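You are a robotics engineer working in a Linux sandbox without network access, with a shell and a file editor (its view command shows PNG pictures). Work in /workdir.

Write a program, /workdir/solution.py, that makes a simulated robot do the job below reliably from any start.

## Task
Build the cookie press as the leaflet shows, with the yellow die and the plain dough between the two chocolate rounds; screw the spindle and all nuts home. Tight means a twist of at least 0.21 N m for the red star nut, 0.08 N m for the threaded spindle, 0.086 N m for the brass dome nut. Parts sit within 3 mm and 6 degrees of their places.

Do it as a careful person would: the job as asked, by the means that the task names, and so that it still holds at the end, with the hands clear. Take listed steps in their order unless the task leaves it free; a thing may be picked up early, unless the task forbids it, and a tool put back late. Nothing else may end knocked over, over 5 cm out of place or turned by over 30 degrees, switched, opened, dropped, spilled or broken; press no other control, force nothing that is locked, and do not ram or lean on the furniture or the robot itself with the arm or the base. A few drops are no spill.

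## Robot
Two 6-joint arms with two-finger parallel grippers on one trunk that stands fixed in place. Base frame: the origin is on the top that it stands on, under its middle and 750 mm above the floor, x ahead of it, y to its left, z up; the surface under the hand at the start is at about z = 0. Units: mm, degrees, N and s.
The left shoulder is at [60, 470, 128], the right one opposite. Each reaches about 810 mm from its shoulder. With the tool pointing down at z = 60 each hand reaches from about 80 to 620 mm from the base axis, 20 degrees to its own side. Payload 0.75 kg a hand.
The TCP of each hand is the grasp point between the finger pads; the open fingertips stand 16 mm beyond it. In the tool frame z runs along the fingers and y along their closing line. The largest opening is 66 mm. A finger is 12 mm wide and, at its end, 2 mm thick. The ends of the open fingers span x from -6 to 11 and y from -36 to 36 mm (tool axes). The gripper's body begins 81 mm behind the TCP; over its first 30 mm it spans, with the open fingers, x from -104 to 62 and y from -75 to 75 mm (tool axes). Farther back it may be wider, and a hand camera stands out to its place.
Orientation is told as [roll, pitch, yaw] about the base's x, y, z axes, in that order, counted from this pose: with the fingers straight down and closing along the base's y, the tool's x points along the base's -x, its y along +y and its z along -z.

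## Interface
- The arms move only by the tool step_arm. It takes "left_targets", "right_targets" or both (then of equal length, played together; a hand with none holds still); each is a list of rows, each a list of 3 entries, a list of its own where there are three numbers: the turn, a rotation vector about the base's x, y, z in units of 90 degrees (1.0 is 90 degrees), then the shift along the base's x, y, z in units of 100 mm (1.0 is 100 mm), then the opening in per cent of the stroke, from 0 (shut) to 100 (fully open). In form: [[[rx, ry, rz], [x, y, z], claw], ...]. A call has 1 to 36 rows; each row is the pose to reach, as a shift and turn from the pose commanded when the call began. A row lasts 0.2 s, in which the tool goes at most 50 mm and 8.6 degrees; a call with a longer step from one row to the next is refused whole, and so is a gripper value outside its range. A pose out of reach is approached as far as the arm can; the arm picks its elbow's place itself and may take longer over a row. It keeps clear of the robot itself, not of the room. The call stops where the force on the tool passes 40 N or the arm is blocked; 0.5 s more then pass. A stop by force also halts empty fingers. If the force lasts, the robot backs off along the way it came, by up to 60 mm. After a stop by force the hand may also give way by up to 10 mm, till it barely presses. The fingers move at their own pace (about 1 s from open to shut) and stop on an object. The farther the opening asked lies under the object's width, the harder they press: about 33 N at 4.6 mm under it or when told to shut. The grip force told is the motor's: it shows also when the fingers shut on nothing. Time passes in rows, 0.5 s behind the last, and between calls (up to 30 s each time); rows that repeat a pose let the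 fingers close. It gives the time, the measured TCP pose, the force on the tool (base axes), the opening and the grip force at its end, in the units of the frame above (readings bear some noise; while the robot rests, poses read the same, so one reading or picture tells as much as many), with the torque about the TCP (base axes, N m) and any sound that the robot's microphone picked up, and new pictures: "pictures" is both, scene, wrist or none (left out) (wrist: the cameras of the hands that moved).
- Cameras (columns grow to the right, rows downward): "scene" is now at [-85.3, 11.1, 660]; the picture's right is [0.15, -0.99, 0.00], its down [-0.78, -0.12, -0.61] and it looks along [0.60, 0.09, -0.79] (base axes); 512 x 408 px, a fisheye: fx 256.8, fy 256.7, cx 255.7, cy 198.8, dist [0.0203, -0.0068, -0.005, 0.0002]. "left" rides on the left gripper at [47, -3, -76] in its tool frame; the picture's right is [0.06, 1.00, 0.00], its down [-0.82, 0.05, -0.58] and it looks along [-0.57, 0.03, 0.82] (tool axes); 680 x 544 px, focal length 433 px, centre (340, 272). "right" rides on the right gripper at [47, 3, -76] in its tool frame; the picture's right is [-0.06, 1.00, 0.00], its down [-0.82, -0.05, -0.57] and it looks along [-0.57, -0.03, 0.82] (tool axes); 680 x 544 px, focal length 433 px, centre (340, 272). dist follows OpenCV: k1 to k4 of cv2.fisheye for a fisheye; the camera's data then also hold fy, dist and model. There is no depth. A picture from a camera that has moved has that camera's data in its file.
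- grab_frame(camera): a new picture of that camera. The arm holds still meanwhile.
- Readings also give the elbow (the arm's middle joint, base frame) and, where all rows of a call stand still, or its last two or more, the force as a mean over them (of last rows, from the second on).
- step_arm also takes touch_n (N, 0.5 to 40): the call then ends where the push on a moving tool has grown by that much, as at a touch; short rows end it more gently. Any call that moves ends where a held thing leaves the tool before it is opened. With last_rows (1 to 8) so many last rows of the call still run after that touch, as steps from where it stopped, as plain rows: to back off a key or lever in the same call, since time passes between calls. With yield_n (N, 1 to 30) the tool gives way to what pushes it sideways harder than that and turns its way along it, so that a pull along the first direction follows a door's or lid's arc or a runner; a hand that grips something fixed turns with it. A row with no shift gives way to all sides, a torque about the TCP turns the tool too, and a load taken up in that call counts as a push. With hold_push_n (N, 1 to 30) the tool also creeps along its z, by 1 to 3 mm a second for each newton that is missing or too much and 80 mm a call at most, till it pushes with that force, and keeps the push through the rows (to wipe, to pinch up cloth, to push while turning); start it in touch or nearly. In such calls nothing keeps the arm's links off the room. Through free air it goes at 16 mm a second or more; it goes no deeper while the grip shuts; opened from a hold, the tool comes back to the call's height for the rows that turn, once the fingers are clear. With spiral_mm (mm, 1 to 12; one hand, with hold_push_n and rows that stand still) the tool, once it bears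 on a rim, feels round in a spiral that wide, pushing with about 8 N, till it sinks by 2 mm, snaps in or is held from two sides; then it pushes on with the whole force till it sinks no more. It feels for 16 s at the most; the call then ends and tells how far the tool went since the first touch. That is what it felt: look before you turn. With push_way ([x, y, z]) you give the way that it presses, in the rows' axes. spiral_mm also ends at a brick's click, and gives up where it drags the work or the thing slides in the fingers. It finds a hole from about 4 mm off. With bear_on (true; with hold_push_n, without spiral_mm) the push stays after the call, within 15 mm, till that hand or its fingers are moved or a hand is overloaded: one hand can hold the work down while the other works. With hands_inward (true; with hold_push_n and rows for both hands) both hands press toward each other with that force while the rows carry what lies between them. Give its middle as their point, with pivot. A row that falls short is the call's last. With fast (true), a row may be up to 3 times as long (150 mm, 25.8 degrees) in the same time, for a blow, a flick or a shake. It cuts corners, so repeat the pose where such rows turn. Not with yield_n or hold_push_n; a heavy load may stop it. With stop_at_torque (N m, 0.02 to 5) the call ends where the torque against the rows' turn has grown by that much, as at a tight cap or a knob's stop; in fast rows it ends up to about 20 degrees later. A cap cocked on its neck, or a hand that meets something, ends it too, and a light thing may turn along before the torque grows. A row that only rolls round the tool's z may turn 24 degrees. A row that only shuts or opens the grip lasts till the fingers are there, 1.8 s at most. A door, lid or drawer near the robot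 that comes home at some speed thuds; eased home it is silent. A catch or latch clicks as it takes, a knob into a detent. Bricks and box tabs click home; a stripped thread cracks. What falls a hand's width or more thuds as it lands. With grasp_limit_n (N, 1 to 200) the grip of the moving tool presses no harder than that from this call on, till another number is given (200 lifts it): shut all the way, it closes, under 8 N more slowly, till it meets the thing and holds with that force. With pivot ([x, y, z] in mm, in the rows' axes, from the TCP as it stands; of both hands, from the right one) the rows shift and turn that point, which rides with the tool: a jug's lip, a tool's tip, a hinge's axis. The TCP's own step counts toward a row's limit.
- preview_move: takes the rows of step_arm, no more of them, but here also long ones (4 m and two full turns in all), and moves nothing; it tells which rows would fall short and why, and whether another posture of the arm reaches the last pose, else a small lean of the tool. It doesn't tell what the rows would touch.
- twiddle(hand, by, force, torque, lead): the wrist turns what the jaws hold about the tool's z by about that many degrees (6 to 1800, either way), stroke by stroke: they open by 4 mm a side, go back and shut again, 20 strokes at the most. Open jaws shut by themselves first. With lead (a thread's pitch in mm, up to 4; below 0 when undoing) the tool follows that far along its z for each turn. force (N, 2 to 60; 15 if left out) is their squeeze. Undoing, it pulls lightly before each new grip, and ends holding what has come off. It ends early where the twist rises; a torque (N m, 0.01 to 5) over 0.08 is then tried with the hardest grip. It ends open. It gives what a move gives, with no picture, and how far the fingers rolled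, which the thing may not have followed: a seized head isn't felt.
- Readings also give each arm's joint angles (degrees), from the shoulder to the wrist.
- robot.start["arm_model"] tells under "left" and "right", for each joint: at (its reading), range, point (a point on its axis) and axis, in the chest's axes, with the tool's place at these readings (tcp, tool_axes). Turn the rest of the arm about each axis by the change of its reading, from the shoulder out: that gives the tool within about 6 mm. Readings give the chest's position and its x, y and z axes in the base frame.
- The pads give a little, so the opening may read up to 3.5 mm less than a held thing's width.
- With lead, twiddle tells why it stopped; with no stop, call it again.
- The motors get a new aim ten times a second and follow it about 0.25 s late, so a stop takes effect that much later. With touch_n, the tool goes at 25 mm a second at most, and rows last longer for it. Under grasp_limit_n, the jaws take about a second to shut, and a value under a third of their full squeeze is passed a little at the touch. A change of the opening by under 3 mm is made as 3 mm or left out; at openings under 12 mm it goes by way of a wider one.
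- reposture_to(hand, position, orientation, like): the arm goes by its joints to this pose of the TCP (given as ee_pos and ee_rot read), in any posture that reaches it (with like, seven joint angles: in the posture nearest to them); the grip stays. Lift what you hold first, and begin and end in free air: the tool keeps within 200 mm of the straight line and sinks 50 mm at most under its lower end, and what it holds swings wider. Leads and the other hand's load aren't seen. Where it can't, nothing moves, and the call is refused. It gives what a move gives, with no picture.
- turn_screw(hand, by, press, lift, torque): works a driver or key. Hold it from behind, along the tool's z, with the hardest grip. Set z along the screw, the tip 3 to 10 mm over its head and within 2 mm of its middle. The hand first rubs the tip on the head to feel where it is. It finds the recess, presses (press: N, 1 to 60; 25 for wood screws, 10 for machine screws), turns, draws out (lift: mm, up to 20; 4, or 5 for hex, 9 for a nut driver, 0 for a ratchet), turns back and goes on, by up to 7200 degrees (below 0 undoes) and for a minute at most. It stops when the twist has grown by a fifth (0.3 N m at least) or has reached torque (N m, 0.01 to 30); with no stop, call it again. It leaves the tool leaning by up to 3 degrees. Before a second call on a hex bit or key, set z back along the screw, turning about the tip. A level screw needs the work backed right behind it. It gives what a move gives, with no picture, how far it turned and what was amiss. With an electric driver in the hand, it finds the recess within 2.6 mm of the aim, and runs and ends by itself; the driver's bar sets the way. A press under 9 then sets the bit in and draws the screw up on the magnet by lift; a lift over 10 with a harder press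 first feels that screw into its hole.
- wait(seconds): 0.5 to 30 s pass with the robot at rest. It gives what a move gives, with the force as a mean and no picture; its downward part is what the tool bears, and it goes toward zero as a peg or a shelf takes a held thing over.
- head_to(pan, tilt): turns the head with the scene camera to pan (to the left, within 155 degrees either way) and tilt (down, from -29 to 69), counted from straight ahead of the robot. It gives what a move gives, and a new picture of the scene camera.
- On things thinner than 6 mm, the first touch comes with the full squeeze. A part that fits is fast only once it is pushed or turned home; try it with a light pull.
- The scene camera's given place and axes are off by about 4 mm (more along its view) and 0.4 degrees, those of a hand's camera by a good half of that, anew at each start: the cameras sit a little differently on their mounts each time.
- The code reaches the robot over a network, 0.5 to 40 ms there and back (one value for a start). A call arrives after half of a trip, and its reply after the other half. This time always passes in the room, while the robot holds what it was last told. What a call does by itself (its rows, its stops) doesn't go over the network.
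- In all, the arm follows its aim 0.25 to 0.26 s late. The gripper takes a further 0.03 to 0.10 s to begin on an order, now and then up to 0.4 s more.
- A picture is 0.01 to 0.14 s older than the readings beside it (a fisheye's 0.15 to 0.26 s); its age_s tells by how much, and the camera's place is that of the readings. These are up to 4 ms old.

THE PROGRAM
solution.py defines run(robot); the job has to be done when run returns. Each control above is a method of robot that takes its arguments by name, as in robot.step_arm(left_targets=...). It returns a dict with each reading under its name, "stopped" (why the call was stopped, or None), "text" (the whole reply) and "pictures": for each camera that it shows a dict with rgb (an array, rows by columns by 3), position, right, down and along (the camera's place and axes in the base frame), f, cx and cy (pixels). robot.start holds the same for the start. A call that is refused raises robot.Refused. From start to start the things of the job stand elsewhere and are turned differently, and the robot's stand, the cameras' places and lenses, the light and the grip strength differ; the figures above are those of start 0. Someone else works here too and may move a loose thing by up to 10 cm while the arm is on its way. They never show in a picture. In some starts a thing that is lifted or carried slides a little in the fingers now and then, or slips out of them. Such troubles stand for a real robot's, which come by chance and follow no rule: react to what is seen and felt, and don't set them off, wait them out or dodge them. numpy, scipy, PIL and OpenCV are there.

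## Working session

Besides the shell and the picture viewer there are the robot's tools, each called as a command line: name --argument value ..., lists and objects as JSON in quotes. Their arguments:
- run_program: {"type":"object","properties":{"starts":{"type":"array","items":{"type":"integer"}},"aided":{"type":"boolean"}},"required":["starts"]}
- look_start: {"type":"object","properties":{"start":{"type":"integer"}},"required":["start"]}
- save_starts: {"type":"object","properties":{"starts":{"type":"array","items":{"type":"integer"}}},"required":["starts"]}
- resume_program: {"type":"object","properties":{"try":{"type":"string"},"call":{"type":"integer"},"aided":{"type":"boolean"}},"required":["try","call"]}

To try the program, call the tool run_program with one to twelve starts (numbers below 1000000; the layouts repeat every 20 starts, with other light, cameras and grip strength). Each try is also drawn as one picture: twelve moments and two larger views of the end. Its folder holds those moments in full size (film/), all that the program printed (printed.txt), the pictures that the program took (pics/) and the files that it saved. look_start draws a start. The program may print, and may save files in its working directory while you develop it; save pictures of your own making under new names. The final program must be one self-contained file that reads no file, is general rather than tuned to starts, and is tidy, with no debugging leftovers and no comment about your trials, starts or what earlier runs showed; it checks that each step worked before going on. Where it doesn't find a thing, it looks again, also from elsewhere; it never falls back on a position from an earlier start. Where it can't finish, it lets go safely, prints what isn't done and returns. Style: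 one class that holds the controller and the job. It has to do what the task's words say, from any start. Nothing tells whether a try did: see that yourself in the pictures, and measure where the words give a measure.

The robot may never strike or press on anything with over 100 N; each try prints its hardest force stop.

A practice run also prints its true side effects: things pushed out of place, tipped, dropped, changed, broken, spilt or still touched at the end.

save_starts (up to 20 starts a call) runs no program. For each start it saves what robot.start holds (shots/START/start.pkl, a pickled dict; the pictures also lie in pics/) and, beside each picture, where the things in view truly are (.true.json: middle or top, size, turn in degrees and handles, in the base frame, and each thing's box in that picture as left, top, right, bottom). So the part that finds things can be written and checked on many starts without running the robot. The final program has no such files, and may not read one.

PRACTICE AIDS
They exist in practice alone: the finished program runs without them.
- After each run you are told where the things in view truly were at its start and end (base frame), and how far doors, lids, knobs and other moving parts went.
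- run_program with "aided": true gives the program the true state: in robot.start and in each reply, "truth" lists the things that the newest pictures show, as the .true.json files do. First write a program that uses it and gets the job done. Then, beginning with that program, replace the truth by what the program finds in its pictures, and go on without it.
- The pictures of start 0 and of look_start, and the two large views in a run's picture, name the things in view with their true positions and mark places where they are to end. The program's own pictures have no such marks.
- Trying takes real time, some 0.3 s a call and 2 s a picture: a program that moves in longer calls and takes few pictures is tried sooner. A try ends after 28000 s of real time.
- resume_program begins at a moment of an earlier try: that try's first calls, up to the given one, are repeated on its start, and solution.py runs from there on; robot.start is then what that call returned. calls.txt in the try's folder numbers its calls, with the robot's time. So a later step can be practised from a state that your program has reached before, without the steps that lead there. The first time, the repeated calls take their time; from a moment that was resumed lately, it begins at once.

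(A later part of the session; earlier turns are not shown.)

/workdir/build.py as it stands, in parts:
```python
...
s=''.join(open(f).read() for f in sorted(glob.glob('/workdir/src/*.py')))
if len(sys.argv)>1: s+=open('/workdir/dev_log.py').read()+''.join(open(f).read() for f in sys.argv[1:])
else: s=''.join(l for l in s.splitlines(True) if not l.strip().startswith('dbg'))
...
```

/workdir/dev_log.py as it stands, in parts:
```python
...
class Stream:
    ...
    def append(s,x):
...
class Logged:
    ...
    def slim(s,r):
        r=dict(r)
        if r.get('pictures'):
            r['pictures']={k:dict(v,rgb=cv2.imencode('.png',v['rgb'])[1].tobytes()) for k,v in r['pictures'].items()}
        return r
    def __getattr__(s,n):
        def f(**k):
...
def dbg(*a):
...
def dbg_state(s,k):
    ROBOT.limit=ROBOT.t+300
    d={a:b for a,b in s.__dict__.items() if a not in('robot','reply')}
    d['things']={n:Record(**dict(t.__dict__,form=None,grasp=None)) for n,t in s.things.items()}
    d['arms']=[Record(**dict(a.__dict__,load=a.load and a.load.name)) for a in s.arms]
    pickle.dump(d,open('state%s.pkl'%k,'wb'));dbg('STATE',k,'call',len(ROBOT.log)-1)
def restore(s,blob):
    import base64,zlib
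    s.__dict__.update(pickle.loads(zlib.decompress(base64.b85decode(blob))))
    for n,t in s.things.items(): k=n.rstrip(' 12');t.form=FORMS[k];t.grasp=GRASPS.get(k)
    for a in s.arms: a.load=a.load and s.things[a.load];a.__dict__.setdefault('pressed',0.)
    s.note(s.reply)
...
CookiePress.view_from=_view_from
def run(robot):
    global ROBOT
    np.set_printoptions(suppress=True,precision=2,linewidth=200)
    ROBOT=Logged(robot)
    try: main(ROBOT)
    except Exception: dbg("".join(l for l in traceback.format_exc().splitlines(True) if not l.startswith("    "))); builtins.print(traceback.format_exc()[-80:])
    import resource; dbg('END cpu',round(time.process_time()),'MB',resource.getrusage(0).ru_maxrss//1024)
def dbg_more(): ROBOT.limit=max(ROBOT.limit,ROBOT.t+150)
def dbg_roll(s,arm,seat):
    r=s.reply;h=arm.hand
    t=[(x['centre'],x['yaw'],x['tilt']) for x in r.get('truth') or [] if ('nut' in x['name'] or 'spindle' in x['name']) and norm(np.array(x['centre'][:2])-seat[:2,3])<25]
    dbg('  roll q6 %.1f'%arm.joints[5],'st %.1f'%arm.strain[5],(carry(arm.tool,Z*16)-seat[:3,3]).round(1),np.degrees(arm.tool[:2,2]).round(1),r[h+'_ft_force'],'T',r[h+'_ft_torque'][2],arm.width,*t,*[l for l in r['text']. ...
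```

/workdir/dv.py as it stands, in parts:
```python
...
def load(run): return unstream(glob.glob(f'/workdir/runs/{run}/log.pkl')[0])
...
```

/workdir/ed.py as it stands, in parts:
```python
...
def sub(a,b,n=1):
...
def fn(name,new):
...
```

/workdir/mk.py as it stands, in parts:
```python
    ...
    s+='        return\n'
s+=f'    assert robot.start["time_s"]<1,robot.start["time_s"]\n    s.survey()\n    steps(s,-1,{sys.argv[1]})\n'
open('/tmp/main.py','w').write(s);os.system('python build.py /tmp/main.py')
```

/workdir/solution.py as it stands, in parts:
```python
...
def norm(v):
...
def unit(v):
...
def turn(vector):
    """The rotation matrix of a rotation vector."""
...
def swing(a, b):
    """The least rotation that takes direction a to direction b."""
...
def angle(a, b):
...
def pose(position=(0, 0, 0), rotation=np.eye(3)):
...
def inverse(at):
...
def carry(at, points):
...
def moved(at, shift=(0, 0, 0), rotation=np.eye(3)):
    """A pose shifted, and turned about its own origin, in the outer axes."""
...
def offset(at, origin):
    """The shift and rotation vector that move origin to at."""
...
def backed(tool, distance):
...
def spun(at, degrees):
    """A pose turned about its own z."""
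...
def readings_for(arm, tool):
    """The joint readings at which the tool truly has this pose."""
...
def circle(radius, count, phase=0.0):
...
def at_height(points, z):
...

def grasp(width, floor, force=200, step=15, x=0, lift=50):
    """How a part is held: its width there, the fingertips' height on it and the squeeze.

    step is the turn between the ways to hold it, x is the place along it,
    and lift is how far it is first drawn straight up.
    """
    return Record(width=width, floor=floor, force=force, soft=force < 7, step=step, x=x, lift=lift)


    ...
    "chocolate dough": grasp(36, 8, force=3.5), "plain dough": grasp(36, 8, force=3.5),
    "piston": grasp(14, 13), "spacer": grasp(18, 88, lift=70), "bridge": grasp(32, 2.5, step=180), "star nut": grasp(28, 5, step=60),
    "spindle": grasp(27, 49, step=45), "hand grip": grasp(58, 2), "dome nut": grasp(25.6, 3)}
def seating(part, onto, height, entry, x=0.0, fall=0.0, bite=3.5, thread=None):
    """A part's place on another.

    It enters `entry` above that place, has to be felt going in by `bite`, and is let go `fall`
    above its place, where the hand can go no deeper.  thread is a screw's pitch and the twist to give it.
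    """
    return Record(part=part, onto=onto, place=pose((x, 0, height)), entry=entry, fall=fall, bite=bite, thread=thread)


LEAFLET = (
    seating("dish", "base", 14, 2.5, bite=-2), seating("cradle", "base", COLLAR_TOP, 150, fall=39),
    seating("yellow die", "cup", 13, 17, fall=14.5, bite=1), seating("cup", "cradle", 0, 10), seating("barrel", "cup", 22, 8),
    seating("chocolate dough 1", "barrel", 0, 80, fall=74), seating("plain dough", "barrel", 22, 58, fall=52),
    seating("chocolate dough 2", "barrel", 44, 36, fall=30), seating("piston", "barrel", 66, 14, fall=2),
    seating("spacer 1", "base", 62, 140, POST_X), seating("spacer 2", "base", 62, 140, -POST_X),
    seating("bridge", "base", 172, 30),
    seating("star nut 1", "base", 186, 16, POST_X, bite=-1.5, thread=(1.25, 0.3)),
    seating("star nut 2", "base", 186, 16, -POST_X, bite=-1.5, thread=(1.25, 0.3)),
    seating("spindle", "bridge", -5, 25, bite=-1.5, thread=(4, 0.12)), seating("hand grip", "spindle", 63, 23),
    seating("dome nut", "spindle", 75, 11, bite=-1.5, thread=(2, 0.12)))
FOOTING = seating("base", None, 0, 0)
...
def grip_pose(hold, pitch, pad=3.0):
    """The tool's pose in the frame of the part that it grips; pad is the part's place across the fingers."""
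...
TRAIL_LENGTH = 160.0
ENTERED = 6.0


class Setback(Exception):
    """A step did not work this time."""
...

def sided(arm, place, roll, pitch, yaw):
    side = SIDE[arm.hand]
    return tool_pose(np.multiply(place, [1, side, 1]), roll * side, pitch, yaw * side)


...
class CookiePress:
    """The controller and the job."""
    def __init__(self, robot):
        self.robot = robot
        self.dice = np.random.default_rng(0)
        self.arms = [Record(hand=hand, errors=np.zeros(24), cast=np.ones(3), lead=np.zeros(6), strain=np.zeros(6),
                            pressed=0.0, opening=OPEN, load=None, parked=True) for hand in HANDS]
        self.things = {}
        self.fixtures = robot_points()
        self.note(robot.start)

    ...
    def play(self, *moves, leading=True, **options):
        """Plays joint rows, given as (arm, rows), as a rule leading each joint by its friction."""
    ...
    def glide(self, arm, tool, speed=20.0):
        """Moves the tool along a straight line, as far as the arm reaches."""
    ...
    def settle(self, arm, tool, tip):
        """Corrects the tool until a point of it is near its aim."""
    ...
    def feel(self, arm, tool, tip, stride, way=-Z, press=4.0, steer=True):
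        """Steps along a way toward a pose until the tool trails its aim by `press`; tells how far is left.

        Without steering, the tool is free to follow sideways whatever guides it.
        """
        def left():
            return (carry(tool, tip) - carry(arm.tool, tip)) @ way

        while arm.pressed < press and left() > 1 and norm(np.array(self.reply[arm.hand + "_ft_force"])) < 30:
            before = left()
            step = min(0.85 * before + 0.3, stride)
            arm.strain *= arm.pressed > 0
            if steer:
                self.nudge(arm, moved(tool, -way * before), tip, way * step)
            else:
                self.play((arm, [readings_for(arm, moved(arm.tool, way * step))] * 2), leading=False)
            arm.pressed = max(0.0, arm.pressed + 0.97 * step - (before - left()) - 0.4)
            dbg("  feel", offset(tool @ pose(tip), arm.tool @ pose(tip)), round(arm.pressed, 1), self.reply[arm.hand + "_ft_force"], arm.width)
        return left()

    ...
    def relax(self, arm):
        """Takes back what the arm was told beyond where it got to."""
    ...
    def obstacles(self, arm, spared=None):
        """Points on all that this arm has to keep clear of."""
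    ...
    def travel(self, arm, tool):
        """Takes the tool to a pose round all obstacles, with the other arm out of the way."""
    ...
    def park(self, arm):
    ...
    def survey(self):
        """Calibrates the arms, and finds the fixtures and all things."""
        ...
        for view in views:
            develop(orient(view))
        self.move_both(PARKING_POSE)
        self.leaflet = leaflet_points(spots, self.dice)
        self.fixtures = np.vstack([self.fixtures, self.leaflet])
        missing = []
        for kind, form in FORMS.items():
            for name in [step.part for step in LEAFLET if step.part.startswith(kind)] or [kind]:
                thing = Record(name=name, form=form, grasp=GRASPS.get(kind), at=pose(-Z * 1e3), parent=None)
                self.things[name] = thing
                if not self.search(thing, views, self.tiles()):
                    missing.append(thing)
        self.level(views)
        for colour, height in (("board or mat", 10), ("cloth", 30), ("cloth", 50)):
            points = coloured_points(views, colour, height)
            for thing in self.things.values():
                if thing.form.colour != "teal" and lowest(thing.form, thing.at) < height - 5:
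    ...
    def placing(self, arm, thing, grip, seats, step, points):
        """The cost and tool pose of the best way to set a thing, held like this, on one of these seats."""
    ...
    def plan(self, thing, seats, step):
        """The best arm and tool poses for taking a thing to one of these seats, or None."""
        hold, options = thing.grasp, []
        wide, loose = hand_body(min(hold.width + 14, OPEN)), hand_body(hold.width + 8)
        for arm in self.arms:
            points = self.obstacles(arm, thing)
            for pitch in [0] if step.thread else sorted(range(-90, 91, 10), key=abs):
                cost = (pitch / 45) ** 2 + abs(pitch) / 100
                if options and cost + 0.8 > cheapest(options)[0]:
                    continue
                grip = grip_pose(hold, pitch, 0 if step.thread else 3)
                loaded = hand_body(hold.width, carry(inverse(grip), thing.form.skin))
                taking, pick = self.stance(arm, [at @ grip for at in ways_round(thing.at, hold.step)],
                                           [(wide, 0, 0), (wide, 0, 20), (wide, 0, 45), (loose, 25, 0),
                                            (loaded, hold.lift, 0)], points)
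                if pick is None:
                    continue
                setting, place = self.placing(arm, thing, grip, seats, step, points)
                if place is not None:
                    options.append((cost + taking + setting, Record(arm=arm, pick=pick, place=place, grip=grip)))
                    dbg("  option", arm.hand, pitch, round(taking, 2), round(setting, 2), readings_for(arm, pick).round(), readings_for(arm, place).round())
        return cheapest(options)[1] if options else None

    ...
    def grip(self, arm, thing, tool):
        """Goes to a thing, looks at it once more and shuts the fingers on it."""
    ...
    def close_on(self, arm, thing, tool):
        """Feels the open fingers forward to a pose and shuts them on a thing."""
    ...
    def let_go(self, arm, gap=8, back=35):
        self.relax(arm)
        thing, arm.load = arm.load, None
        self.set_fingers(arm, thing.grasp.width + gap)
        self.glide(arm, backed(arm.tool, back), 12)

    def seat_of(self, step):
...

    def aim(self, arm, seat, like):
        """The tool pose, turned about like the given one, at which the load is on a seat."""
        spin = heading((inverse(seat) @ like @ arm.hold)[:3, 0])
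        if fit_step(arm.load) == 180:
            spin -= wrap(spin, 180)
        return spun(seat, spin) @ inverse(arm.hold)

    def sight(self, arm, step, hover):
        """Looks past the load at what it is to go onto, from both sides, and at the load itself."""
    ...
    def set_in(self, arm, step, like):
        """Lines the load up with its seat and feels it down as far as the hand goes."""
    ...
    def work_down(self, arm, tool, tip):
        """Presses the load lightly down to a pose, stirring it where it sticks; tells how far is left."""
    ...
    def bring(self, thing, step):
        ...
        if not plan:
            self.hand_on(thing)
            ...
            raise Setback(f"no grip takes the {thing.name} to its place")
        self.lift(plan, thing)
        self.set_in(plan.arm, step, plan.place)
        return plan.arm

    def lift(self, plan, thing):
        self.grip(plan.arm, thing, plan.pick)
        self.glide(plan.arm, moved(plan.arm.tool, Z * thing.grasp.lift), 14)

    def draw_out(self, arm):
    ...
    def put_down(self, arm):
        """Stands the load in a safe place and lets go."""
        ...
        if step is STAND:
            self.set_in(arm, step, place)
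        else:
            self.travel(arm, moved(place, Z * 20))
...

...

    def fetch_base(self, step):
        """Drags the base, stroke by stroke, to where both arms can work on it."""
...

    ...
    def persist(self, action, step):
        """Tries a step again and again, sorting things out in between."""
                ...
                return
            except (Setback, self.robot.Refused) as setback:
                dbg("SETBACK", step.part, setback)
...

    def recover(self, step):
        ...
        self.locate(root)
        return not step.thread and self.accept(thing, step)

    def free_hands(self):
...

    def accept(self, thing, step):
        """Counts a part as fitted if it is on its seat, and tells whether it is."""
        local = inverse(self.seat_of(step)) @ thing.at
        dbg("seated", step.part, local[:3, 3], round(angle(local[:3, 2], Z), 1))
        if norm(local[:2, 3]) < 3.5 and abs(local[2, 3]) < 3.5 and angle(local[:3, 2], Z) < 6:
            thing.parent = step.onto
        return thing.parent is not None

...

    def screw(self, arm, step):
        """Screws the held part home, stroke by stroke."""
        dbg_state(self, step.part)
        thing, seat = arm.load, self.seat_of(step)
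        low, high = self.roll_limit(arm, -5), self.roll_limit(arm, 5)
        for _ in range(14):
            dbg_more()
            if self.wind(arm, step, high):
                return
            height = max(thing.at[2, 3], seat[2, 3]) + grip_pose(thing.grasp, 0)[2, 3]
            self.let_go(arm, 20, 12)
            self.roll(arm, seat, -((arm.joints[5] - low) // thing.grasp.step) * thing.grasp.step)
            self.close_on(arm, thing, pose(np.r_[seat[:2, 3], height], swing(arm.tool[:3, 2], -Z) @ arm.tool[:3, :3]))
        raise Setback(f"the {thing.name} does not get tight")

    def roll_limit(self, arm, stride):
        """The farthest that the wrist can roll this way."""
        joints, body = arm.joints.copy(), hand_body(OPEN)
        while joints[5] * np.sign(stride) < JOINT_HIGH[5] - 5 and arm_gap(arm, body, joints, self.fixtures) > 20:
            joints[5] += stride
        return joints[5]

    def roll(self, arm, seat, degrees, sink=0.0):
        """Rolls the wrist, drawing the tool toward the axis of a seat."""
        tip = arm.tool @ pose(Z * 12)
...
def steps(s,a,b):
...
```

View /workdir/v/a.png

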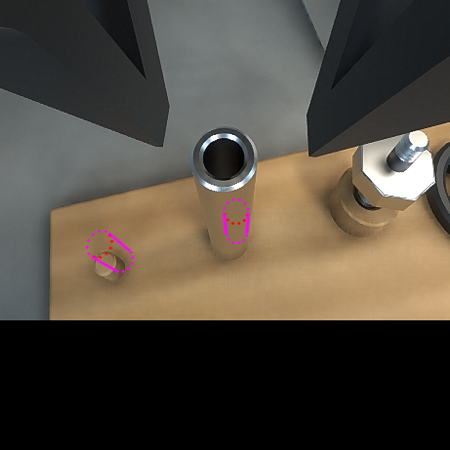

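```bash
cd /workdir; cat > /tmp/e.py <<'E'
from ed import *
sub('bite=-1.5, thread=(1.25, 0.3)','thread=(1.25, 0.21)',2)
sub('thread=(4, 0.12)','thread=(4, 0.08)')
sub('thread=(2, 0.12)','thread=(1.25, 0.086)')
sub("thread is a screw's pitch and the twist to give it.","thread is a screw's pitch and the twist that is tight.")
sub('x=0, lift=50):','x=0, peg=0):')
sub('and lift is how far it is first drawn straight up.','and peg is the height of the peg that it is kept on.')
sub('x=x, lift=lift)','x=x, peg=peg)')
sub('grasp(18, 88, lift=70)','grasp(18, 88, peg=35)')
sub('(loaded, hold.lift, 0)','(loaded, LIFT, 0)')
sub('ENTERED = 6.0\n','LIFT = 50.0\nENTERED = 6.0\nROLL_STEP = 24.0\n')
fn('lift','''
    def lift(self, arm):
        foot, peg = arm.load.at[:3, 3], arm.load.grasp.peg
        self.glide(arm, moved(arm.tool, Z * LIFT), 14)
        self.fixtures = np.vstack([self.fixtures] + [foot + at_height(circle(5, 4), z) for z in range(0, peg, 6)])
''')
sub('''        self.lift(plan, thing)
        self.put_down(plan.arm)''','''        self.grip(plan.arm, thing, plan.pick)
        self.lift(plan.arm)
        self.put_down(plan.arm)''')
sub('''        self.lift(plan, thing)
        self.set_in(plan.arm, step, plan.place)
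        return plan.arm
''','''        entered = self.within(thing, step, step.entry - 3, 8)
        self.grip(plan.arm, thing, plan.pick)
        if not entered:
            self.lift(plan.arm)
            self.enter(plan.arm, step, plan.place)
        self.lower(plan.arm, step)
        return plan.arm
''')
sub('''            self.set_in(arm, step, place)
''','''            self.enter(arm, step, place)
            self.lower(arm, step)
''')
fn('set_in','''
    def enter(self, arm, step, tool):
        """Lines the load up with its seat and feels it in."""
        self.travel(arm, moved(tool, Z * (step.entry + 20)))
        for _ in range(3):
            self.sight(arm, step, moved(tool, Z * (step.entry + 14)))
            planned, tool, tip = tool, self.aim(arm, self.seat_of(step), tool), arm.hold[:3, 3]
            if norm(offset(tool, planned) * [1, 1, 1, 2, 2, 0]) > 10:
                tool = self.placing(arm, arm.load, inverse(arm.hold), [self.seat_of(step)], step, self.obstacles(arm))[1]
                dbg("replanned", tool is not None)
            if tool is None:
                raise Setback(f"the {step.part} has slid in the fingers")
            self.travel(arm, moved(tool, Z * (step.entry + 14)))
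            self.feel(arm, moved(tool, Z * (step.entry + 3)), tip, 5)
            self.settle(arm, moved(tool, Z * (step.entry + 3)), tip)
            self.feel(arm, moved(tool, Z * step.entry), tip, 3, press=1)
            depth = ENTERED - self.work_down(arm, moved(tool, Z * (step.entry - ENTERED)), tip)
            dbg("entered", step.part, round(depth, 1), offset(arm.tool @ pose(tip), tool @ pose(tip)))
            if depth > step.bite:
                return
            self.relax(arm)
            self.glide(arm, moved(arm.tool, Z * (depth + 12)), 10)
        raise Setback(f"the {step.part} does not go in")

    def lower(self, arm, step):
        """Takes an entered load down to its thread, or as far as the hand goes."""
        tool, tip = moved(self.aim(arm, self.seat_of(step), arm.tool), Z * step.fall), arm.hold[:3, 3]
        if step.thread:
            self.feel(arm, tool, tip, 3, press=3, steer=False)
        elif step.entry - step.fall > ENTERED:
            self.work_down(arm, tool, tip)
        dbg("lowered", step.part, offset(arm.tool @ pose(tip), tool @ pose(tip)))
''')
sub('''                self.play((arm, [readings_for(arm, moved(arm.tool, way * step))] * 2), leading=False)
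''','''                ahead = righted(moved(arm.tool, way * step), tool[:3, 2], tip)
                self.play((arm, [readings_for(arm, ahead)] * 2), leading=False)
''')
sub('''def sided(''','''def righted(tool, axis, tip):
    """A tool pose, turned about a point of it part of the way back to pointing along an axis."""
    tilt = unit(np.cross(tool[:3, 2], axis)) * 0.4 * max(angle(tool[:3, 2], axis) - 0.5, 0)
    return moved(tool @ pose(tip), rotation=turn(tilt)) @ pose(-tip)


def sided(''')
sub('''    def aim(self''','''    def within(self, thing, step, height, tilt):
        """Whether a part is in line with its seat, at most so high above it and so tilted."""
        local = inverse(self.seat_of(step)) @ thing.at
        dbg("within", step.part, local[:3, 3], round(angle(local[:3, 2], Z), 1))
        return norm(local[:2, 3]) < 3.5 and -3.5 < local[2, 3] < height and angle(local[:3, 2], Z) < tilt

    def aim(self''')
fn('accept','''
    def accept(self, thing, step):
        """Counts a part as fitted if it is on its seat, and tight if it has to be; tells whether it is."""
        if self.within(thing, step, 3.5, 6) and (thing.tight or not step.thread):
            thing.parent = step.onto
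        return thing.parent is not None
''')
sub('return not step.thread and self.accept(thing, step)','return self.accept(thing, step)')
sub('at=pose(-Z * 1e3), parent=None)','at=pose(-Z * 1e3), parent=None, tight=False)')
fn('wind','')
fn('screw','''
    def screw(self, arm, step):
        """Screws the held part on, stroke by stroke, until the twist beyond its free running is ample."""
        dbg_state(self, step.part)
        thing, (pitch, tight) = arm.load, step.thread
        low, high = self.roll_limit(arm, -4), self.roll_limit(arm, 4)
        while arm.joints[5] > low + ROLL_STEP:
            self.wind(arm, -ROLL_STEP, 0)
        twists, places, share = [], [], 0.0
        for _ in range(int((step.entry / pitch + 3) * 360 / ROLL_STEP)):
            if arm.joints[5] > high - 5:
                self.regrip(arm, step, np.mean(places[-10:], 0), low)
            twists.append(self.wind(arm, np.clip(ROLL_STEP * (1.1 - share), 4, min(ROLL_STEP, high - arm.joints[5])), pitch))
            places.append(carry(arm.tool, Z * 13))
            running, share = min(np.median(twists), 0.18), 0.0
            if twists[-1] > running + 0.045:
                share = (np.mean([self.wind(arm, 0, 0) for _ in range(4)]) - running) / (1.3 * tight + 0.03)
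                dbg("share", round(share, 2), running)
            if share > 1:
                thing.tight = True
                dbg_tight(self, arm, step)
                return
        raise Setback(f"the {thing.name} does not get tight")
''')
fn('roll','''
    def wind(self, arm, degrees, pitch):
        """Turns the load along its thread, pressing lightly and giving way sideways; tells the twist felt."""
        give = (self.reply[arm.hand + "_ft_force"] - Z * 2) * [0.06, 0.06, 0.12]
        tool = righted(moved(arm.tool, give - Z * pitch * degrees / 360), -Z, Z * 13)
        self.play((arm, [readings_for(arm, spun(tool, degrees))]), leading=False, fast=True)
        dbg_roll(self, arm)
        if abs(arm.width - arm.load.grasp.width) > 5:
            arm.load = None
            raise Setback("the fingers have come off the part")
        return self.reply[arm.hand + "_ft_torque"][2]

    def regrip(self, arm, step, place, limit):
        """Lets a part on its thread go, rolls the wrist back above it and takes hold of it again."""
        dbg_more()
        thing, hold = arm.load, arm.load.grasp
        height = max(thing.at[2, 3], self.seat_of(step)[2, 3]) + grip_pose(hold, 0)[2, 3]
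        tool = pose(np.r_[place[:2], height], swing(arm.tool[:3, 2], -Z) @ arm.tool[:3, :3])
        tool = spun(tool, -hold.step * ((arm.joints[5] - limit) // hold.step))
        self.let_go(arm, 18, 22)
        self.play((arm, np.linspace(arm.joints, readings_for(arm, backed(tool, 22)), 16)[1:]), fast=True)
        self.close_on(arm, thing, tool)
''')
sub('''        while arm.joints[5] > low + ROLL_STEP:''','''        self.relax(arm)
        while arm.joints[5] > low + ROLL_STEP:''')
sub('''    def fetch_base(self''','''    def build(self):
        """Does the whole job, or as much of it as can be done, and clears the hands."""
        jobs = [(self.fetch_base, FOOTING)] + [(self.fit_part, step) for step in LEAFLET]
        try:
            self.survey()
            while jobs:
                dbg_state(self, len(LEAFLET) - len(jobs))
                self.persist(*jobs[0])
                del jobs[0]
            print("The cookie press is built.")
        except self.troubles as trouble:
            print(f"Gave up: {trouble}. Not in place: {', '.join(step.part for _, step in jobs)}.")
        dbg_state(self, "end")
        self.withdraw()

    def withdraw(self):
        for _ in range(3):
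            try:
                self.free_hands()
                for arm in self.arms:
                    if not arm.parked:
                        self.park(arm)
                return
            except self.troubles as trouble:
                print(f"The hands are not yet clear: {trouble}.")

    def fetch_base(self''')
sub('except (Setback, self.robot.Refused) as setback:','except self.troubles as setback:')
sub('''        self.robot = robot
''','''        self.robot = robot
        self.troubles = Setback, robot.Refused
''')
open('/workdir/src/90_run.py','w').write('\n\ndef run(robot):\n    CookiePress(robot).build()\n')
E
./py /tmp/e.py
python - <<'E'
s=open('/workdir/dev_log.py').read()
s=s[:s.index('def dbg_roll')]+'''def dbg_roll(s,arm):
    r=s.reply;h=arm.hand
    t=[(x['centre'],x['yaw'],x['tilt']) for x in r.get('truth') or [] if ('nut' in x['name'] or 'spindle' in x['name']) and norm(np.array(x['centre'][:2])-arm.tool[:2,3])<25]
    dbg('  roll q6 %.0f'%arm.joints[5],carry(arm.tool,Z*16).round(1),np.degrees(arm.tool[:2,2]).round(1),r[h+'_ft_force'],'T',r[h+'_ft_torque'][2],arm.width,*t)
def dbg_tight(s,arm,step): dbg('TIGHT',step.part,arm.load.at[2,3]-s.seat_of(step)[2,3])
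'''
s=s.replace("            return r\n        return f","""            odd=[l for l in r.get('text','').splitlines() if not l.startswith(('left','right','chest','head','time','truth'))]
            if odd: dbg('ODD',odd)
            return r\n        return f""")
open('/workdir/dev_log.py','w').write(s)
s=open('/workdir/mk.py').read()
s=s.replace("s.survey()\\n    steps(s,-1,{sys.argv[1]})\\n'","'+('s.build()\\n' if sys.argv[1]=='16' else f's.survey()\\n    steps(s,-1,{sys.argv[1]})\\n')")
open('/workdir/mk.py','w').write(s)
E
python mk.py 16; tail -5 solution.py; python -m pyflakes solution.py 2>&1 | head; grep -n "\.lift\b" exp/feas.py
```

```text
    dbg_state(s,b+1)
def main(robot):
    s=CookiePress(robot)
    assert robot.start["time_s"]<1,robot.start["time_s"]
    s.build()
python3.13: No module named pyflakes
```

```bash
cd /workdir; sed -i "s/if a not in('robot','reply')/if a not in('robot','reply','troubles')/; s/t.grasp=GRASPS.get(k)$/t.grasp=GRASPS.get(k);t.__dict__.setdefault('tight',False)/" dev_log.py
cat > lint.py <<'E'
import ast,builtins,symtable,re
src=open('/workdir/solution.py').read();T=ast.parse(src)
top=symtable.symtable(src,'s','exec');G={s.get_name() for s in top.get_symbols() if s.is_assigned() or s.is_imported() or s.is_namespace()}|set(dir(builtins))|{'ROBOT'}
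def walk(t):
    for s in t.get_symbols():
        if s.is_global() and s.get_name() not in G: print('undefined',t.get_name(),s.get_name())
        if t.get_type()=='function' and s.is_local() and not s.is_referenced() and s.get_name()[0] not in '_.' and not t.get_name().startswith('dbg') and not any(s.get_name() in c.get_identifiers() for c in t.get_children()): print('unused',t.get_name(),s.get_name())
    for c in t.get_children(): walk(c)
walk(top)
C=[n for n in T.body if isinstance(n,ast.ClassDef) and n.name=='CookiePress'][0]
M={f.name:f for f in C.body if isinstance(f,ast.FunctionDef)};F={f.name:f for f in T.body if isinstance(f,ast.FunctionDef)}
A={n.attr for n in ast.walk(C) if isinstance(n,ast.Attribute) and isinstance(n.ctx,ast.Store)}
for n in ast.walk(T):
    if isinstance(n,ast.Attribute) and isinstance(n.value,ast.Name) and n.value.id=='self' and n.attr not in M and n.attr not in A: print('no attr',n.attr,n.lineno)
    if isinstance(n,ast.Call) and not any(isinstance(a,ast.Starred) for a in n.args):
        f,k=None,0
        if isinstance(n.func,ast.Attribute) and isinstance(n.func.value,ast.Name) and n.func.value.id=='self': f,k=M.get(n.func.attr),1
        elif isinstance(n.func,ast.Name): f=F.get(n.func.id)
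        if f and not f.args.vararg:
            m=len(f.args.args)-k
            if len(n.args)>m or len(n.args)+len(n.keywords)<m-len(f.args.defaults): print('args',f.name,n.lineno)
for name in list(M)+list(G-set(dir(builtins))):
    if len(re.findall(r'\b%s\b'%name,src))==1: print('never used',name)
E
python mk.py 16; python lint.py
```

```text
unused flank_table spacing
unused edge_profiles view
unused edge_profiles across
unused edge_profiles along
unused best_views points
unused resting_turns spins
unused matches patch
unused mount_shift facing
unused paced hand
unused paced marks
unused sweep self
unused sweep speed
unused glide tool
unused move_both station
unused others thing
unused stance self
unused aim self
unused lift foot
unused draw_out body
unused draw_out points
unused free_places points
unused slim s
never used os
never used restore
```

run_program --starts '[7,0,1,2,3,5]' --aided true

```text
start 7: the program ran to its end; ended at 6976 s after 5353 calls; force stops 0; side effects: none; picture: runs/023_start7/film.png
truly, at the start (base frame, mm): cookie press base middle [266.0, 104.0, 101.0], turned 117.0 degrees; drip dish middle [250.0, -73.0, 18.0], turned -87.0 degrees; cradle plate middle [265.0, 392.0, 15.0], turned -90.0 degrees; brass die cup middle [328.0, -69.0, 25.0], turned -87.0 degrees; yellow flower die middle [257.0, -217.0, 15.0], turned -87.0 degrees; clear press barrel middle [410.0, -36.0, 50.0], turned 133.0 degrees; chocolate dough round middle [331.0, -141.0, 21.0], turned -87.0 degrees; plain dough round middle [335.0, -213.0, 21.0], turned -87.0 degrees; chocolate dough round middle [338.0, -285.0, 21.0], turned -87.0 degrees; white piston middle [425.0, -139.0, 23.0], turned 15.0 degrees; spacer tube middle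 [430.0, 450.0, 65.0], turned -90.0 degrees; spacer tube middle [430.0, 395.0, 65.0], turned -90.0 degrees; press bridge middle [343.0, 392.0, 20.0], turned -90.0 degrees; black hand grip middle [420.0, 267.0, 16.0], turned -90.0 degrees; red star nut middle [260.0, 263.0, 19.0], turned -90.0 degrees; red star nut middle [322.0, 263.0, 19.0], turned -90.0 degrees
truly, at the end (base frame, mm): cookie press base middle [158.0, 70.0, 101.0], turned 164.0 degrees; cradle plate middle [158.0, 70.0, 57.0], turned -16.0 degrees; brass die cup middle [158.0, 71.0, 67.0], turned -146.0 degrees; clear press barrel middle [163.0, 69.0, 118.0], turned 146.0 degrees; white piston middle [169.0, 66.0, 153.0], turned 27.0 degrees; spacer tube middle [97.0, 87.0, 117.0], turned -178.0 degrees; press bridge middle [158.0, 70.0, 182.0], turned -16.0 degrees; black hand grip middle [420.0, 267.0, 16.0], turned -90.0 degrees; red star nut middle [260.0, 263.0, 19.0], turned -90.0 degrees; threaded spindle middle [430.0, 330.0, 53.0], turned -90.0 degrees; brass dome nut middle [430.0, -267.0, 21.0], turned -49.0 degrees; green tea towel middle [288.0, -459.0, 21.0], its own corners [[374.0, -562.0, 7.0], [255.0, -477.0, 1.0], [186.0, -376.0, 35.0], [401.0, -497.0, 18.0]], 19% lying open; blue bar die middle [260.0, -289.0, 15.0], turned -87.0 degrees; press parts board middle [345.0, 355.0, 17.0], turned -90.0 degrees; green pastry board middle [333.0, -177.0, 5.0], turned -87.0 degrees; red star die middle [253.0, -145.0, 15.0], turned -87.0 degrees
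    ^^^^^^^^^^^^^^^^^^^^^^^^^^^^^^^^^^^^^^^^^
RuntimeError: step takes too long

start 0: the program ran to its end; ended at 620 s after 330 calls; force stops 0; side effects: none; picture: runs/023_start0/film.png
truly, at the start (base frame, mm): cookie press base middle [383.0, 96.0, 101.0], turned -152.0 degrees; drip dish middle [311.0, -70.0, 18.0], turned -90.0 degrees; cradle plate middle [307.0, 380.0, 15.0], turned 87.0 degrees; brass die cup middle [389.0, -71.0, 25.0], turned -90.0 degrees; yellow flower die middle [310.0, -214.0, 15.0], turned -90.0 degrees; clear press barrel middle [466.0, -147.0, 50.0], turned -128.0 degrees; chocolate dough round middle [376.0, -156.0, 21.0], turned -68.0 degrees; plain dough round middle [388.0, -215.0, 21.0], turned -90.0 degrees; chocolate dough round middle [387.0, -287.0, 21.0], turned -90.0 degrees; white piston middle [441.0, -218.0, 23.0], turned 93.0 degrees; spacer tube middle [480.0, 450.0, 65.0], turned -90.0 degrees; spacer tube middle [480.0, 395.0, 65.0], turned -90.0 degrees; press bridge middle [393.0, 392.0, 20.0], turned -90.0 degrees; black hand grip middle [470.0, 267.0, 16.0], turned -90.0 degrees; red star nut middle [310.0, 263.0, 19.0], turned -90.0 degrees; red star nut middle [404.0, 257.0, 19.0], turned -146.0 degrees
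truly, at the end (base frame, mm): cookie press base middle [165.0, 60.0, 101.0], turned 178.0 degrees; drip dish middle [165.0, 59.0, 22.0], turned -97.0 degrees; cradle plate middle [165.0, 60.0, 57.0], turned 178.0 degrees; brass die cup middle [414.0, -90.0, 25.0], turned -84.0 degrees; yellow flower die middle [415.0, -89.0, 35.0], turned -54.0 degrees; clear press barrel middle [466.0, -147.0, 50.0], turned -128.0 degrees; chocolate dough round middle [376.0, -155.0, 21.0], turned -69.0 degrees; plain dough round middle [388.0, -215.0, 21.0], turned -90.0 degrees; chocolate dough round middle [387.0, -287.0, 21.0], turned -90.0 degrees; white piston middle [441.0, -218.0, 23.0], turned 93.0 degrees; spacer tube middle [480.0, 450.0, 65.0], turned -90.0 degrees; spacer tube middle [480.0, 395.0, 65.0], turned -90.0 degrees; press bridge middle [393.0, 392.0, 20.0], turned -90.0 degrees; black hand grip middle [470.0, 267.0, 16.0], turned -90.0 degrees; red star nut middle [310.0, 263.0, 19.0], turned -90.0 degrees; red star nut middle [404.0, 257.0, 19.0], turned -146.0 degrees
Gave up: the grip on the yellow die failed. Not in place: yellow die, cup, barrel, chocolate dough 1, plain dough, chocolate dough 2, piston, spacer 1, spacer 2, bridge, star nut 1, star nut 2, spindle, hand grip, dome nut.

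start 1: the program ran to its end; ended at 637 s after 338 calls; force stops 0; side effects: none; picture: runs/023_start1/film.png
truly, at the start (base frame, mm): cookie press base middle [418.0, 47.0, 101.0], turned -101.0 degrees; drip dish middle [317.0, -117.0, 18.0], turned -90.0 degrees; cradle plate middle [307.0, 366.0, 15.0], turned 85.0 degrees; brass die cup middle [468.0, -196.0, 25.0], turned 168.0 degrees; yellow flower die middle [317.0, -261.0, 15.0], turned -90.0 degrees; clear press barrel middle [473.0, -117.0, 50.0], turned -90.0 degrees; chocolate dough round middle [395.0, -189.0, 21.0], turned -90.0 degrees; plain dough round middle [376.0, -258.0, 21.0], turned 110.0 degrees; chocolate dough round middle [395.0, -333.0, 21.0], turned -90.0 degrees; white piston middle [473.0, -261.0, 23.0], turned -90.0 degrees; spacer tube middle [480.0, 400.0, 65.0], turned -90.0 degrees; spacer tube middle [480.0, 345.0, 65.0], turned -90.0 degrees; press bridge middle [393.0, 342.0, 20.0], turned -90.0 degrees; black hand grip middle [419.0, 484.0, 6.0], turned 83.0 degrees; red star nut middle [329.0, 219.0, 19.0], turned 54.0 degrees; red star nut middle [442.0, 365.0, 19.0], turned -87.0 degrees
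truly, at the end (base frame, mm): cookie press base middle [167.0, 44.0, 101.0], turned -154.0 degrees; drip dish middle [168.0, 44.0, 22.0], turned -85.0 degrees; cradle plate middle [168.0, 44.0, 57.0], turned 25.0 degrees; brass die cup middle [508.0, -177.0, 25.0], turned 175.0 degrees; yellow flower die middle [507.0, -176.0, 35.0], turned -48.0 degrees; clear press barrel middle [474.0, -116.0, 50.0], turned -90.0 degrees; chocolate dough round middle [396.0, -188.0, 21.0], turned -90.0 degrees; plain dough round middle [377.0, -257.0, 21.0], turned 110.0 degrees; chocolate dough round middle [396.0, -332.0, 21.0], turned -90.0 degrees; white piston middle [474.0, -260.0, 23.0], turned -90.0 degrees; press bridge middle [393.0, 342.0, 20.0], turned -90.0 degrees; red star nut middle [329.0, 219.0, 19.0], turned 54.0 degrees; threaded spindle middle [378.0, 223.0, 22.0], turned -179.0 degrees; brass dome nut middle [453.0, -340.0, 21.0], turned 154.0 degrees; blue bar die middle [318.0, -332.0, 15.0], turned -90.0 degrees; green tea towel middle [339.0, -509.0, 21.0], its own corners [[424.0, -612.0, 7.0], [305.0, -527.0, 1.0], [237.0, -426.0, 35.0], [451.0, -547.0, 18.0]], 19% lying open
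    ^^^^^^^^^^^^^^^^^^^^^^^^^^^^^^^^^^^^^^^^^
RuntimeError: step takes too long

start 2: the program ran to its end; ended at 652 s after 361 calls; force stops 0; side effects: none; picture: runs/023_start2/film.png
truly, at the start (base frame, mm): cookie press base middle [337.0, 51.0, 101.0], turned -12.0 degrees; drip dish middle [317.0, -117.0, 18.0], turned -90.0 degrees; cradle plate middle [292.0, 382.0, 15.0], turned 84.0 degrees; brass die cup middle [394.0, -91.0, 25.0], turned 92.0 degrees; yellow flower die middle [307.0, -260.0, 15.0], turned -168.0 degrees; clear press barrel middle [473.0, -117.0, 50.0], turned -90.0 degrees; chocolate dough round middle [395.0, -189.0, 21.0], turned -90.0 degrees; plain dough round middle [411.0, -279.0, 21.0], turned -113.0 degrees; chocolate dough round middle [395.0, -333.0, 21.0], turned -90.0 degrees; white piston middle [523.0, -210.0, 19.0], turned -64.0 degrees; spacer tube middle [480.0, 400.0, 65.0], turned -90.0 degrees; spacer tube middle [480.0, 345.0, 65.0], turned -90.0 degrees; press bridge middle [389.0, 393.0, 20.0], turned 79.0 degrees; black hand grip middle [462.0, 194.0, 16.0], turned 151.0 degrees; red star nut middle [310.0, 213.0, 19.0], turned -90.0 degrees; red star nut middle [470.0, 443.0, 11.0], turned 85.0 degrees
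truly, at the end (base frame, mm): cookie press base middle [168.0, 53.0, 101.0], turned 12.0 degrees; drip dish middle [167.0, 54.0, 22.0], turned -97.0 degrees; cradle plate middle [169.0, 54.0, 57.0], turned 12.0 degrees; brass die cup middle [168.0, 54.0, 67.0], turned 101.0 degrees; yellow flower die middle [168.0, 55.0, 70.0], turned -168.0 degrees; clear press barrel middle [167.0, 55.0, 114.0], turned -34.0 degrees; chocolate dough round middle [395.0, -189.0, 21.0], turned -90.0 degrees; plain dough round middle [411.0, -279.0, 21.0], turned -113.0 degrees; chocolate dough round middle [165.0, 55.0, 85.0], turned -48.0 degrees; white piston middle [523.0, -210.0, 19.0], turned -64.0 degrees; spacer tube middle [480.0, 400.0, 65.0], turned -90.0 degrees; spacer tube middle [480.0, 345.0, 65.0], turned -90.0 degrees; press bridge middle [389.0, 393.0, 20.0], turned 79.0 degrees; black hand grip middle [462.0, 194.0, 16.0], turned 151.0 degrees; red star nut middle [310.0, 213.0, 19.0], turned -90.0 degrees; red star nut middle [470.0, 443.0, 11.0], turned 85.0 degrees
Gave up: the chocolate dough 1 cannot be gripped. Not in place: chocolate dough 1, plain dough, chocolate dough 2, piston, spacer 1, spacer 2, bridge, star nut 1, star nut 2, spindle, hand grip, dome nut.

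start 3: the program ran to its end; ended at 776 s after 423 calls; force stops 0; side effects: none; picture: runs/023_start3/film.png
truly, at the start (base frame, mm): cookie press base middle [395.0, 88.0, 101.0], turned 94.0 degrees; drip dish middle [267.0, -67.0, 18.0], turned -90.0 degrees; cradle plate middle [245.0, 389.0, 15.0], turned -85.0 degrees; brass die cup middle [345.0, -67.0, 25.0], turned -90.0 degrees; yellow flower die middle [267.0, -211.0, 15.0], turned -90.0 degrees; clear press barrel middle [421.0, -119.0, 50.0], turned 112.0 degrees; chocolate dough round middle [345.0, -139.0, 21.0], turned -90.0 degrees; plain dough round middle [362.0, -226.0, 21.0], turned 25.0 degrees; chocolate dough round middle [345.0, -283.0, 21.0], turned -90.0 degrees; white piston middle [454.0, -207.0, 23.0], turned -69.0 degrees; spacer tube middle [405.0, 460.0, 65.0], turned -85.0 degrees; spacer tube middle [409.0, 405.0, 65.0], turned -85.0 degrees; press bridge middle [323.0, 395.0, 20.0], turned -85.0 degrees; black hand grip middle [410.0, 277.0, 16.0], turned -85.0 degrees; red star nut middle [250.0, 260.0, 19.0], turned -85.0 degrees; red star nut middle [312.0, 265.0, 19.0], turned -85.0 degrees
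truly, at the end (base frame, mm): cookie press base middle [145.0, 56.0, 101.0], turned 132.0 degrees; drip dish middle [146.0, 57.0, 22.0], turned -43.0 degrees; cradle plate middle [146.0, 56.0, 57.0], turned -48.0 degrees; brass die cup middle [145.0, 56.0, 67.0], turned -46.0 degrees; clear press barrel middle [414.0, -198.0, 50.0], turned 111.0 degrees; chocolate dough round middle [144.0, 54.0, 85.0], turned -70.0 degrees; plain dough round middle [141.0, 59.0, 107.0], turned 113.0 degrees; chocolate dough round middle [411.0, -311.0, 21.0], turned -139.0 degrees; white piston middle [454.0, -207.0, 23.0], turned -69.0 degrees; spacer tube middle [405.0, 460.0, 65.0], turned -85.0 degrees; spacer tube middle [409.0, 405.0, 65.0], turned -85.0 degrees; press bridge middle [323.0, 395.0, 20.0], turned -85.0 degrees; black hand grip middle [410.0, 277.0, 16.0], turned -85.0 degrees; red star nut middle [250.0, 260.0, 19.0], turned -85.0 degrees; red star nut middle [312.0, 265.0, 19.0], turned -85.0 degrees; threaded spindle middle [376.0, 355.0, 22.0], turned 4.0 degrees
Gave up: the plain dough cannot be gripped. Not in place: plain dough, chocolate dough 2, piston, spacer 1, spacer 2, bridge, star nut 1, star nut 2, spindle, hand grip, dome nut.

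start 5: the program ran to its end; ended at 281 s after 128 calls; force stops 0; side effects: none; picture: runs/023_start5/film.png
truly, at the start (base frame, mm): cookie press base middle [395.0, 142.0, 101.0], turned -91.0 degrees; drip dish middle [238.0, 9.0, 18.0], turned 180.0 degrees; cradle plate middle [242.0, 525.0, 14.0], turned 127.0 degrees; brass die cup middle [345.0, -17.0, 25.0], turned -90.0 degrees; yellow flower die middle [267.0, -161.0, 15.0], turned -90.0 degrees; clear press barrel middle [423.0, -17.0, 50.0], turned -90.0 degrees; chocolate dough round middle [345.0, -89.0, 21.0], turned -90.0 degrees; plain dough round middle [360.0, -152.0, 21.0], turned 89.0 degrees; chocolate dough round middle [354.0, -221.0, 21.0], turned 83.0 degrees; white piston middle [426.0, -112.0, 23.0], turned -83.0 degrees; spacer tube middle [430.0, 500.0, 65.0], turned -90.0 degrees; spacer tube middle [430.0, 445.0, 65.0], turned -90.0 degrees; press bridge middle [343.0, 442.0, 20.0], turned -90.0 degrees; black hand grip middle [420.0, 317.0, 16.0], turned -90.0 degrees; red star nut middle [258.0, 333.0, 19.0], turned -173.0 degrees; red star nut middle [320.0, 329.0, 19.0], turned 132.0 degrees
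truly, at the end (base frame, mm): cookie press base middle [161.0, 79.0, 101.0], turned 19.0 degrees; drip dish middle [238.0, 9.0, 18.0], turned 180.0 degrees; cradle plate middle [242.0, 525.0, 14.0], turned 127.0 degrees; brass die cup middle [345.0, -17.0, 25.0], turned -90.0 degrees; yellow flower die middle [267.0, -161.0, 15.0], turned -90.0 degrees; clear press barrel middle [423.0, -17.0, 50.0], turned -90.0 degrees; chocolate dough round middle [345.0, -89.0, 21.0], turned -90.0 degrees; plain dough round middle [360.0, -152.0, 21.0], turned 89.0 degrees; chocolate dough round middle [354.0, -221.0, 21.0], turned 83.0 degrees; white piston middle [426.0, -112.0, 23.0], turned -83.0 degrees; spacer tube middle [430.0, 500.0, 65.0], turned -90.0 degrees; spacer tube middle [430.0, 445.0, 65.0], turned -90.0 degrees; press bridge middle [343.0, 442.0, 20.0], turned -90.0 degrees; black hand grip middle [420.0, 317.0, 16.0], turned -90.0 degrees; red star nut middle [258.0, 333.0, 19.0], turned -173.0 degrees; red star nut middle [320.0, 329.0, 19.0], turned 132.0 degrees
Gave up: the base cannot be dragged. Not in place: base, dish, cradle, yellow die, cup, barrel, chocolate dough 1, plain dough, chocolate dough 2, piston, spacer 1, spacer 2, bridge, star nut 1, star nut 2, spindle, hand grip, dome nut.
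```

```bash
cd /workdir; sed -i '/print(.unused/d' lint.py; cat > sm <<'E'
#!/bin/bash
for d in runs/$1_*; do r=${d#runs/}; echo "== $r $(grep -o '[0-9]*s\] STATE -\?[0-9]\+ ' $d/log.txt | sed 's/s\] STATE /:/' | awk -F: '{printf "%s@%s ",$2+0,$1}')"; ./lv $r | grep "SETBACK\|ODD\|TIGHT\|Error\|END\|replanned" | cut -c1-150 | head -${2:-14}; cat $d/printed.txt | tail -2 | cut -c1-100; done
E
chmod +x sm; ./sm 023
```

```text
== 023_start0 -1@75 0@194 1@270 2@338 
[201 367s] SETBACK yellow die the cup is no longer there
[259 459s] SETBACK yellow die the yellow die is not on its seat
[276 500s] SETBACK yellow die the grip on the yellow die failed
[296 536s] SETBACK yellow die the grip on the yellow die failed
[309 570s] SETBACK yellow die the yellow die is no longer there
[326 611s] SETBACK yellow die the grip on the yellow die failed
[330 620s] END cpu 223 MB 394
Gave up: the grip on the yellow die failed. Not in place: yellow die, cup, barrel, chocolate dough 1
== 023_start1 -1@77 0@204 1@273 2@336 
[217 392s] SETBACK yellow die the yellow die is not on its seat
[235 426s] SETBACK yellow die the grip on the yellow die failed
[254 459s] SETBACK yellow die the grip on the yellow die failed
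[275 503s] SETBACK yellow die the grip on the yellow die failed
RuntimeError: step takes too long
[338 637s] END cpu 214 MB 395
RuntimeError: step takes too long

== 023_start2 -1@78 0@196 1@274 2@346 3@403 4@460 5@514 
[320 565s] SETBACK chocolate dough 1 the chocolate dough 1 is not on its seat
[328 579s] SETBACK chocolate dough 1 the chocolate dough 1 cannot be gripped
[336 595s] SETBACK chocolate dough 1 the chocolate dough 1 cannot be gripped
[344 611s] SETBACK chocolate dough 1 the chocolate dough 1 cannot be gripped
[352 628s] SETBACK chocolate dough 1 the chocolate dough 1 cannot be gripped
[360 644s] SETBACK chocolate dough 1 the chocolate dough 1 cannot be gripped
[361 652s] END cpu 244 MB 395
Gave up: the chocolate dough 1 cannot be gripped. Not in place: chocolate dough 1, plain dough, choc
== 023_start3 -1@76 0@212 1@287 2@357 3@410 4@472 5@522 6@596 
[326 582s] SETBACK chocolate dough 1 the chocolate dough 1 is not on its seat
[336 603s] SETBACK plain dough the plain dough is no longer there
[355 652s] SETBACK plain dough something is in the way to the plain dough
[398 719s] SETBACK plain dough the plain dough is not on its seat
[406 731s] SETBACK plain dough the plain dough cannot be gripped
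[414 750s] SETBACK plain dough the plain dough cannot be gripped
[422 767s] SETBACK plain dough the plain dough cannot be gripped
[423 776s] END cpu 242 MB 398
Gave up: the plain dough cannot be gripped. Not in place: plain dough, chocolate dough 2, piston, sp
== 023_start5 -1@74 
[107 205s] SETBACK base the base cannot be dragged
[111 223s] SETBACK base the base cannot be dragged
[115 234s] SETBACK base the base cannot be dragged
[119 246s] SETBACK base the base cannot be dragged
[123 257s] SETBACK base the base cannot be dragged
[127 269s] SETBACK base the base cannot be dragged
[128 281s] END cpu 190 MB 390
Gave up: the base cannot be dragged. Not in place: base, dish, cradle, yellow die, cup, barrel, choc
== 023_start7 -1@72 0@148 1@289 2@349 3@401 4@453 5@499 6@545 7@596 8@645 9@695 10@759 11@826 12@873 
[93 190s] ODD ['stopped in row 8 (right hand): the held thing left the tool; the commanded pose is now the measured one']
[93 190s] SETBACK dish stopped in row 8 (right hand): the held thing left the tool; the commanded pose is now the measured one
[2925 3855s] SETBACK star nut 1 the star nut 1 does not get tight
[2928 3860s] ODD ['stopped in row 6 (left hand): the held thing left the tool; the commanded pose is now the measured one']
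[2928 3860s] SETBACK star nut 1 stopped in row 6 (left hand): the held thing left the tool; the commanded pose is now the measured one
[5306 6837s] SETBACK star nut 1 the star nut 1 does not get tight
RuntimeError: step takes too long
[5353 6976s] END cpu 333 MB 388
RuntimeError: step takes too long
```

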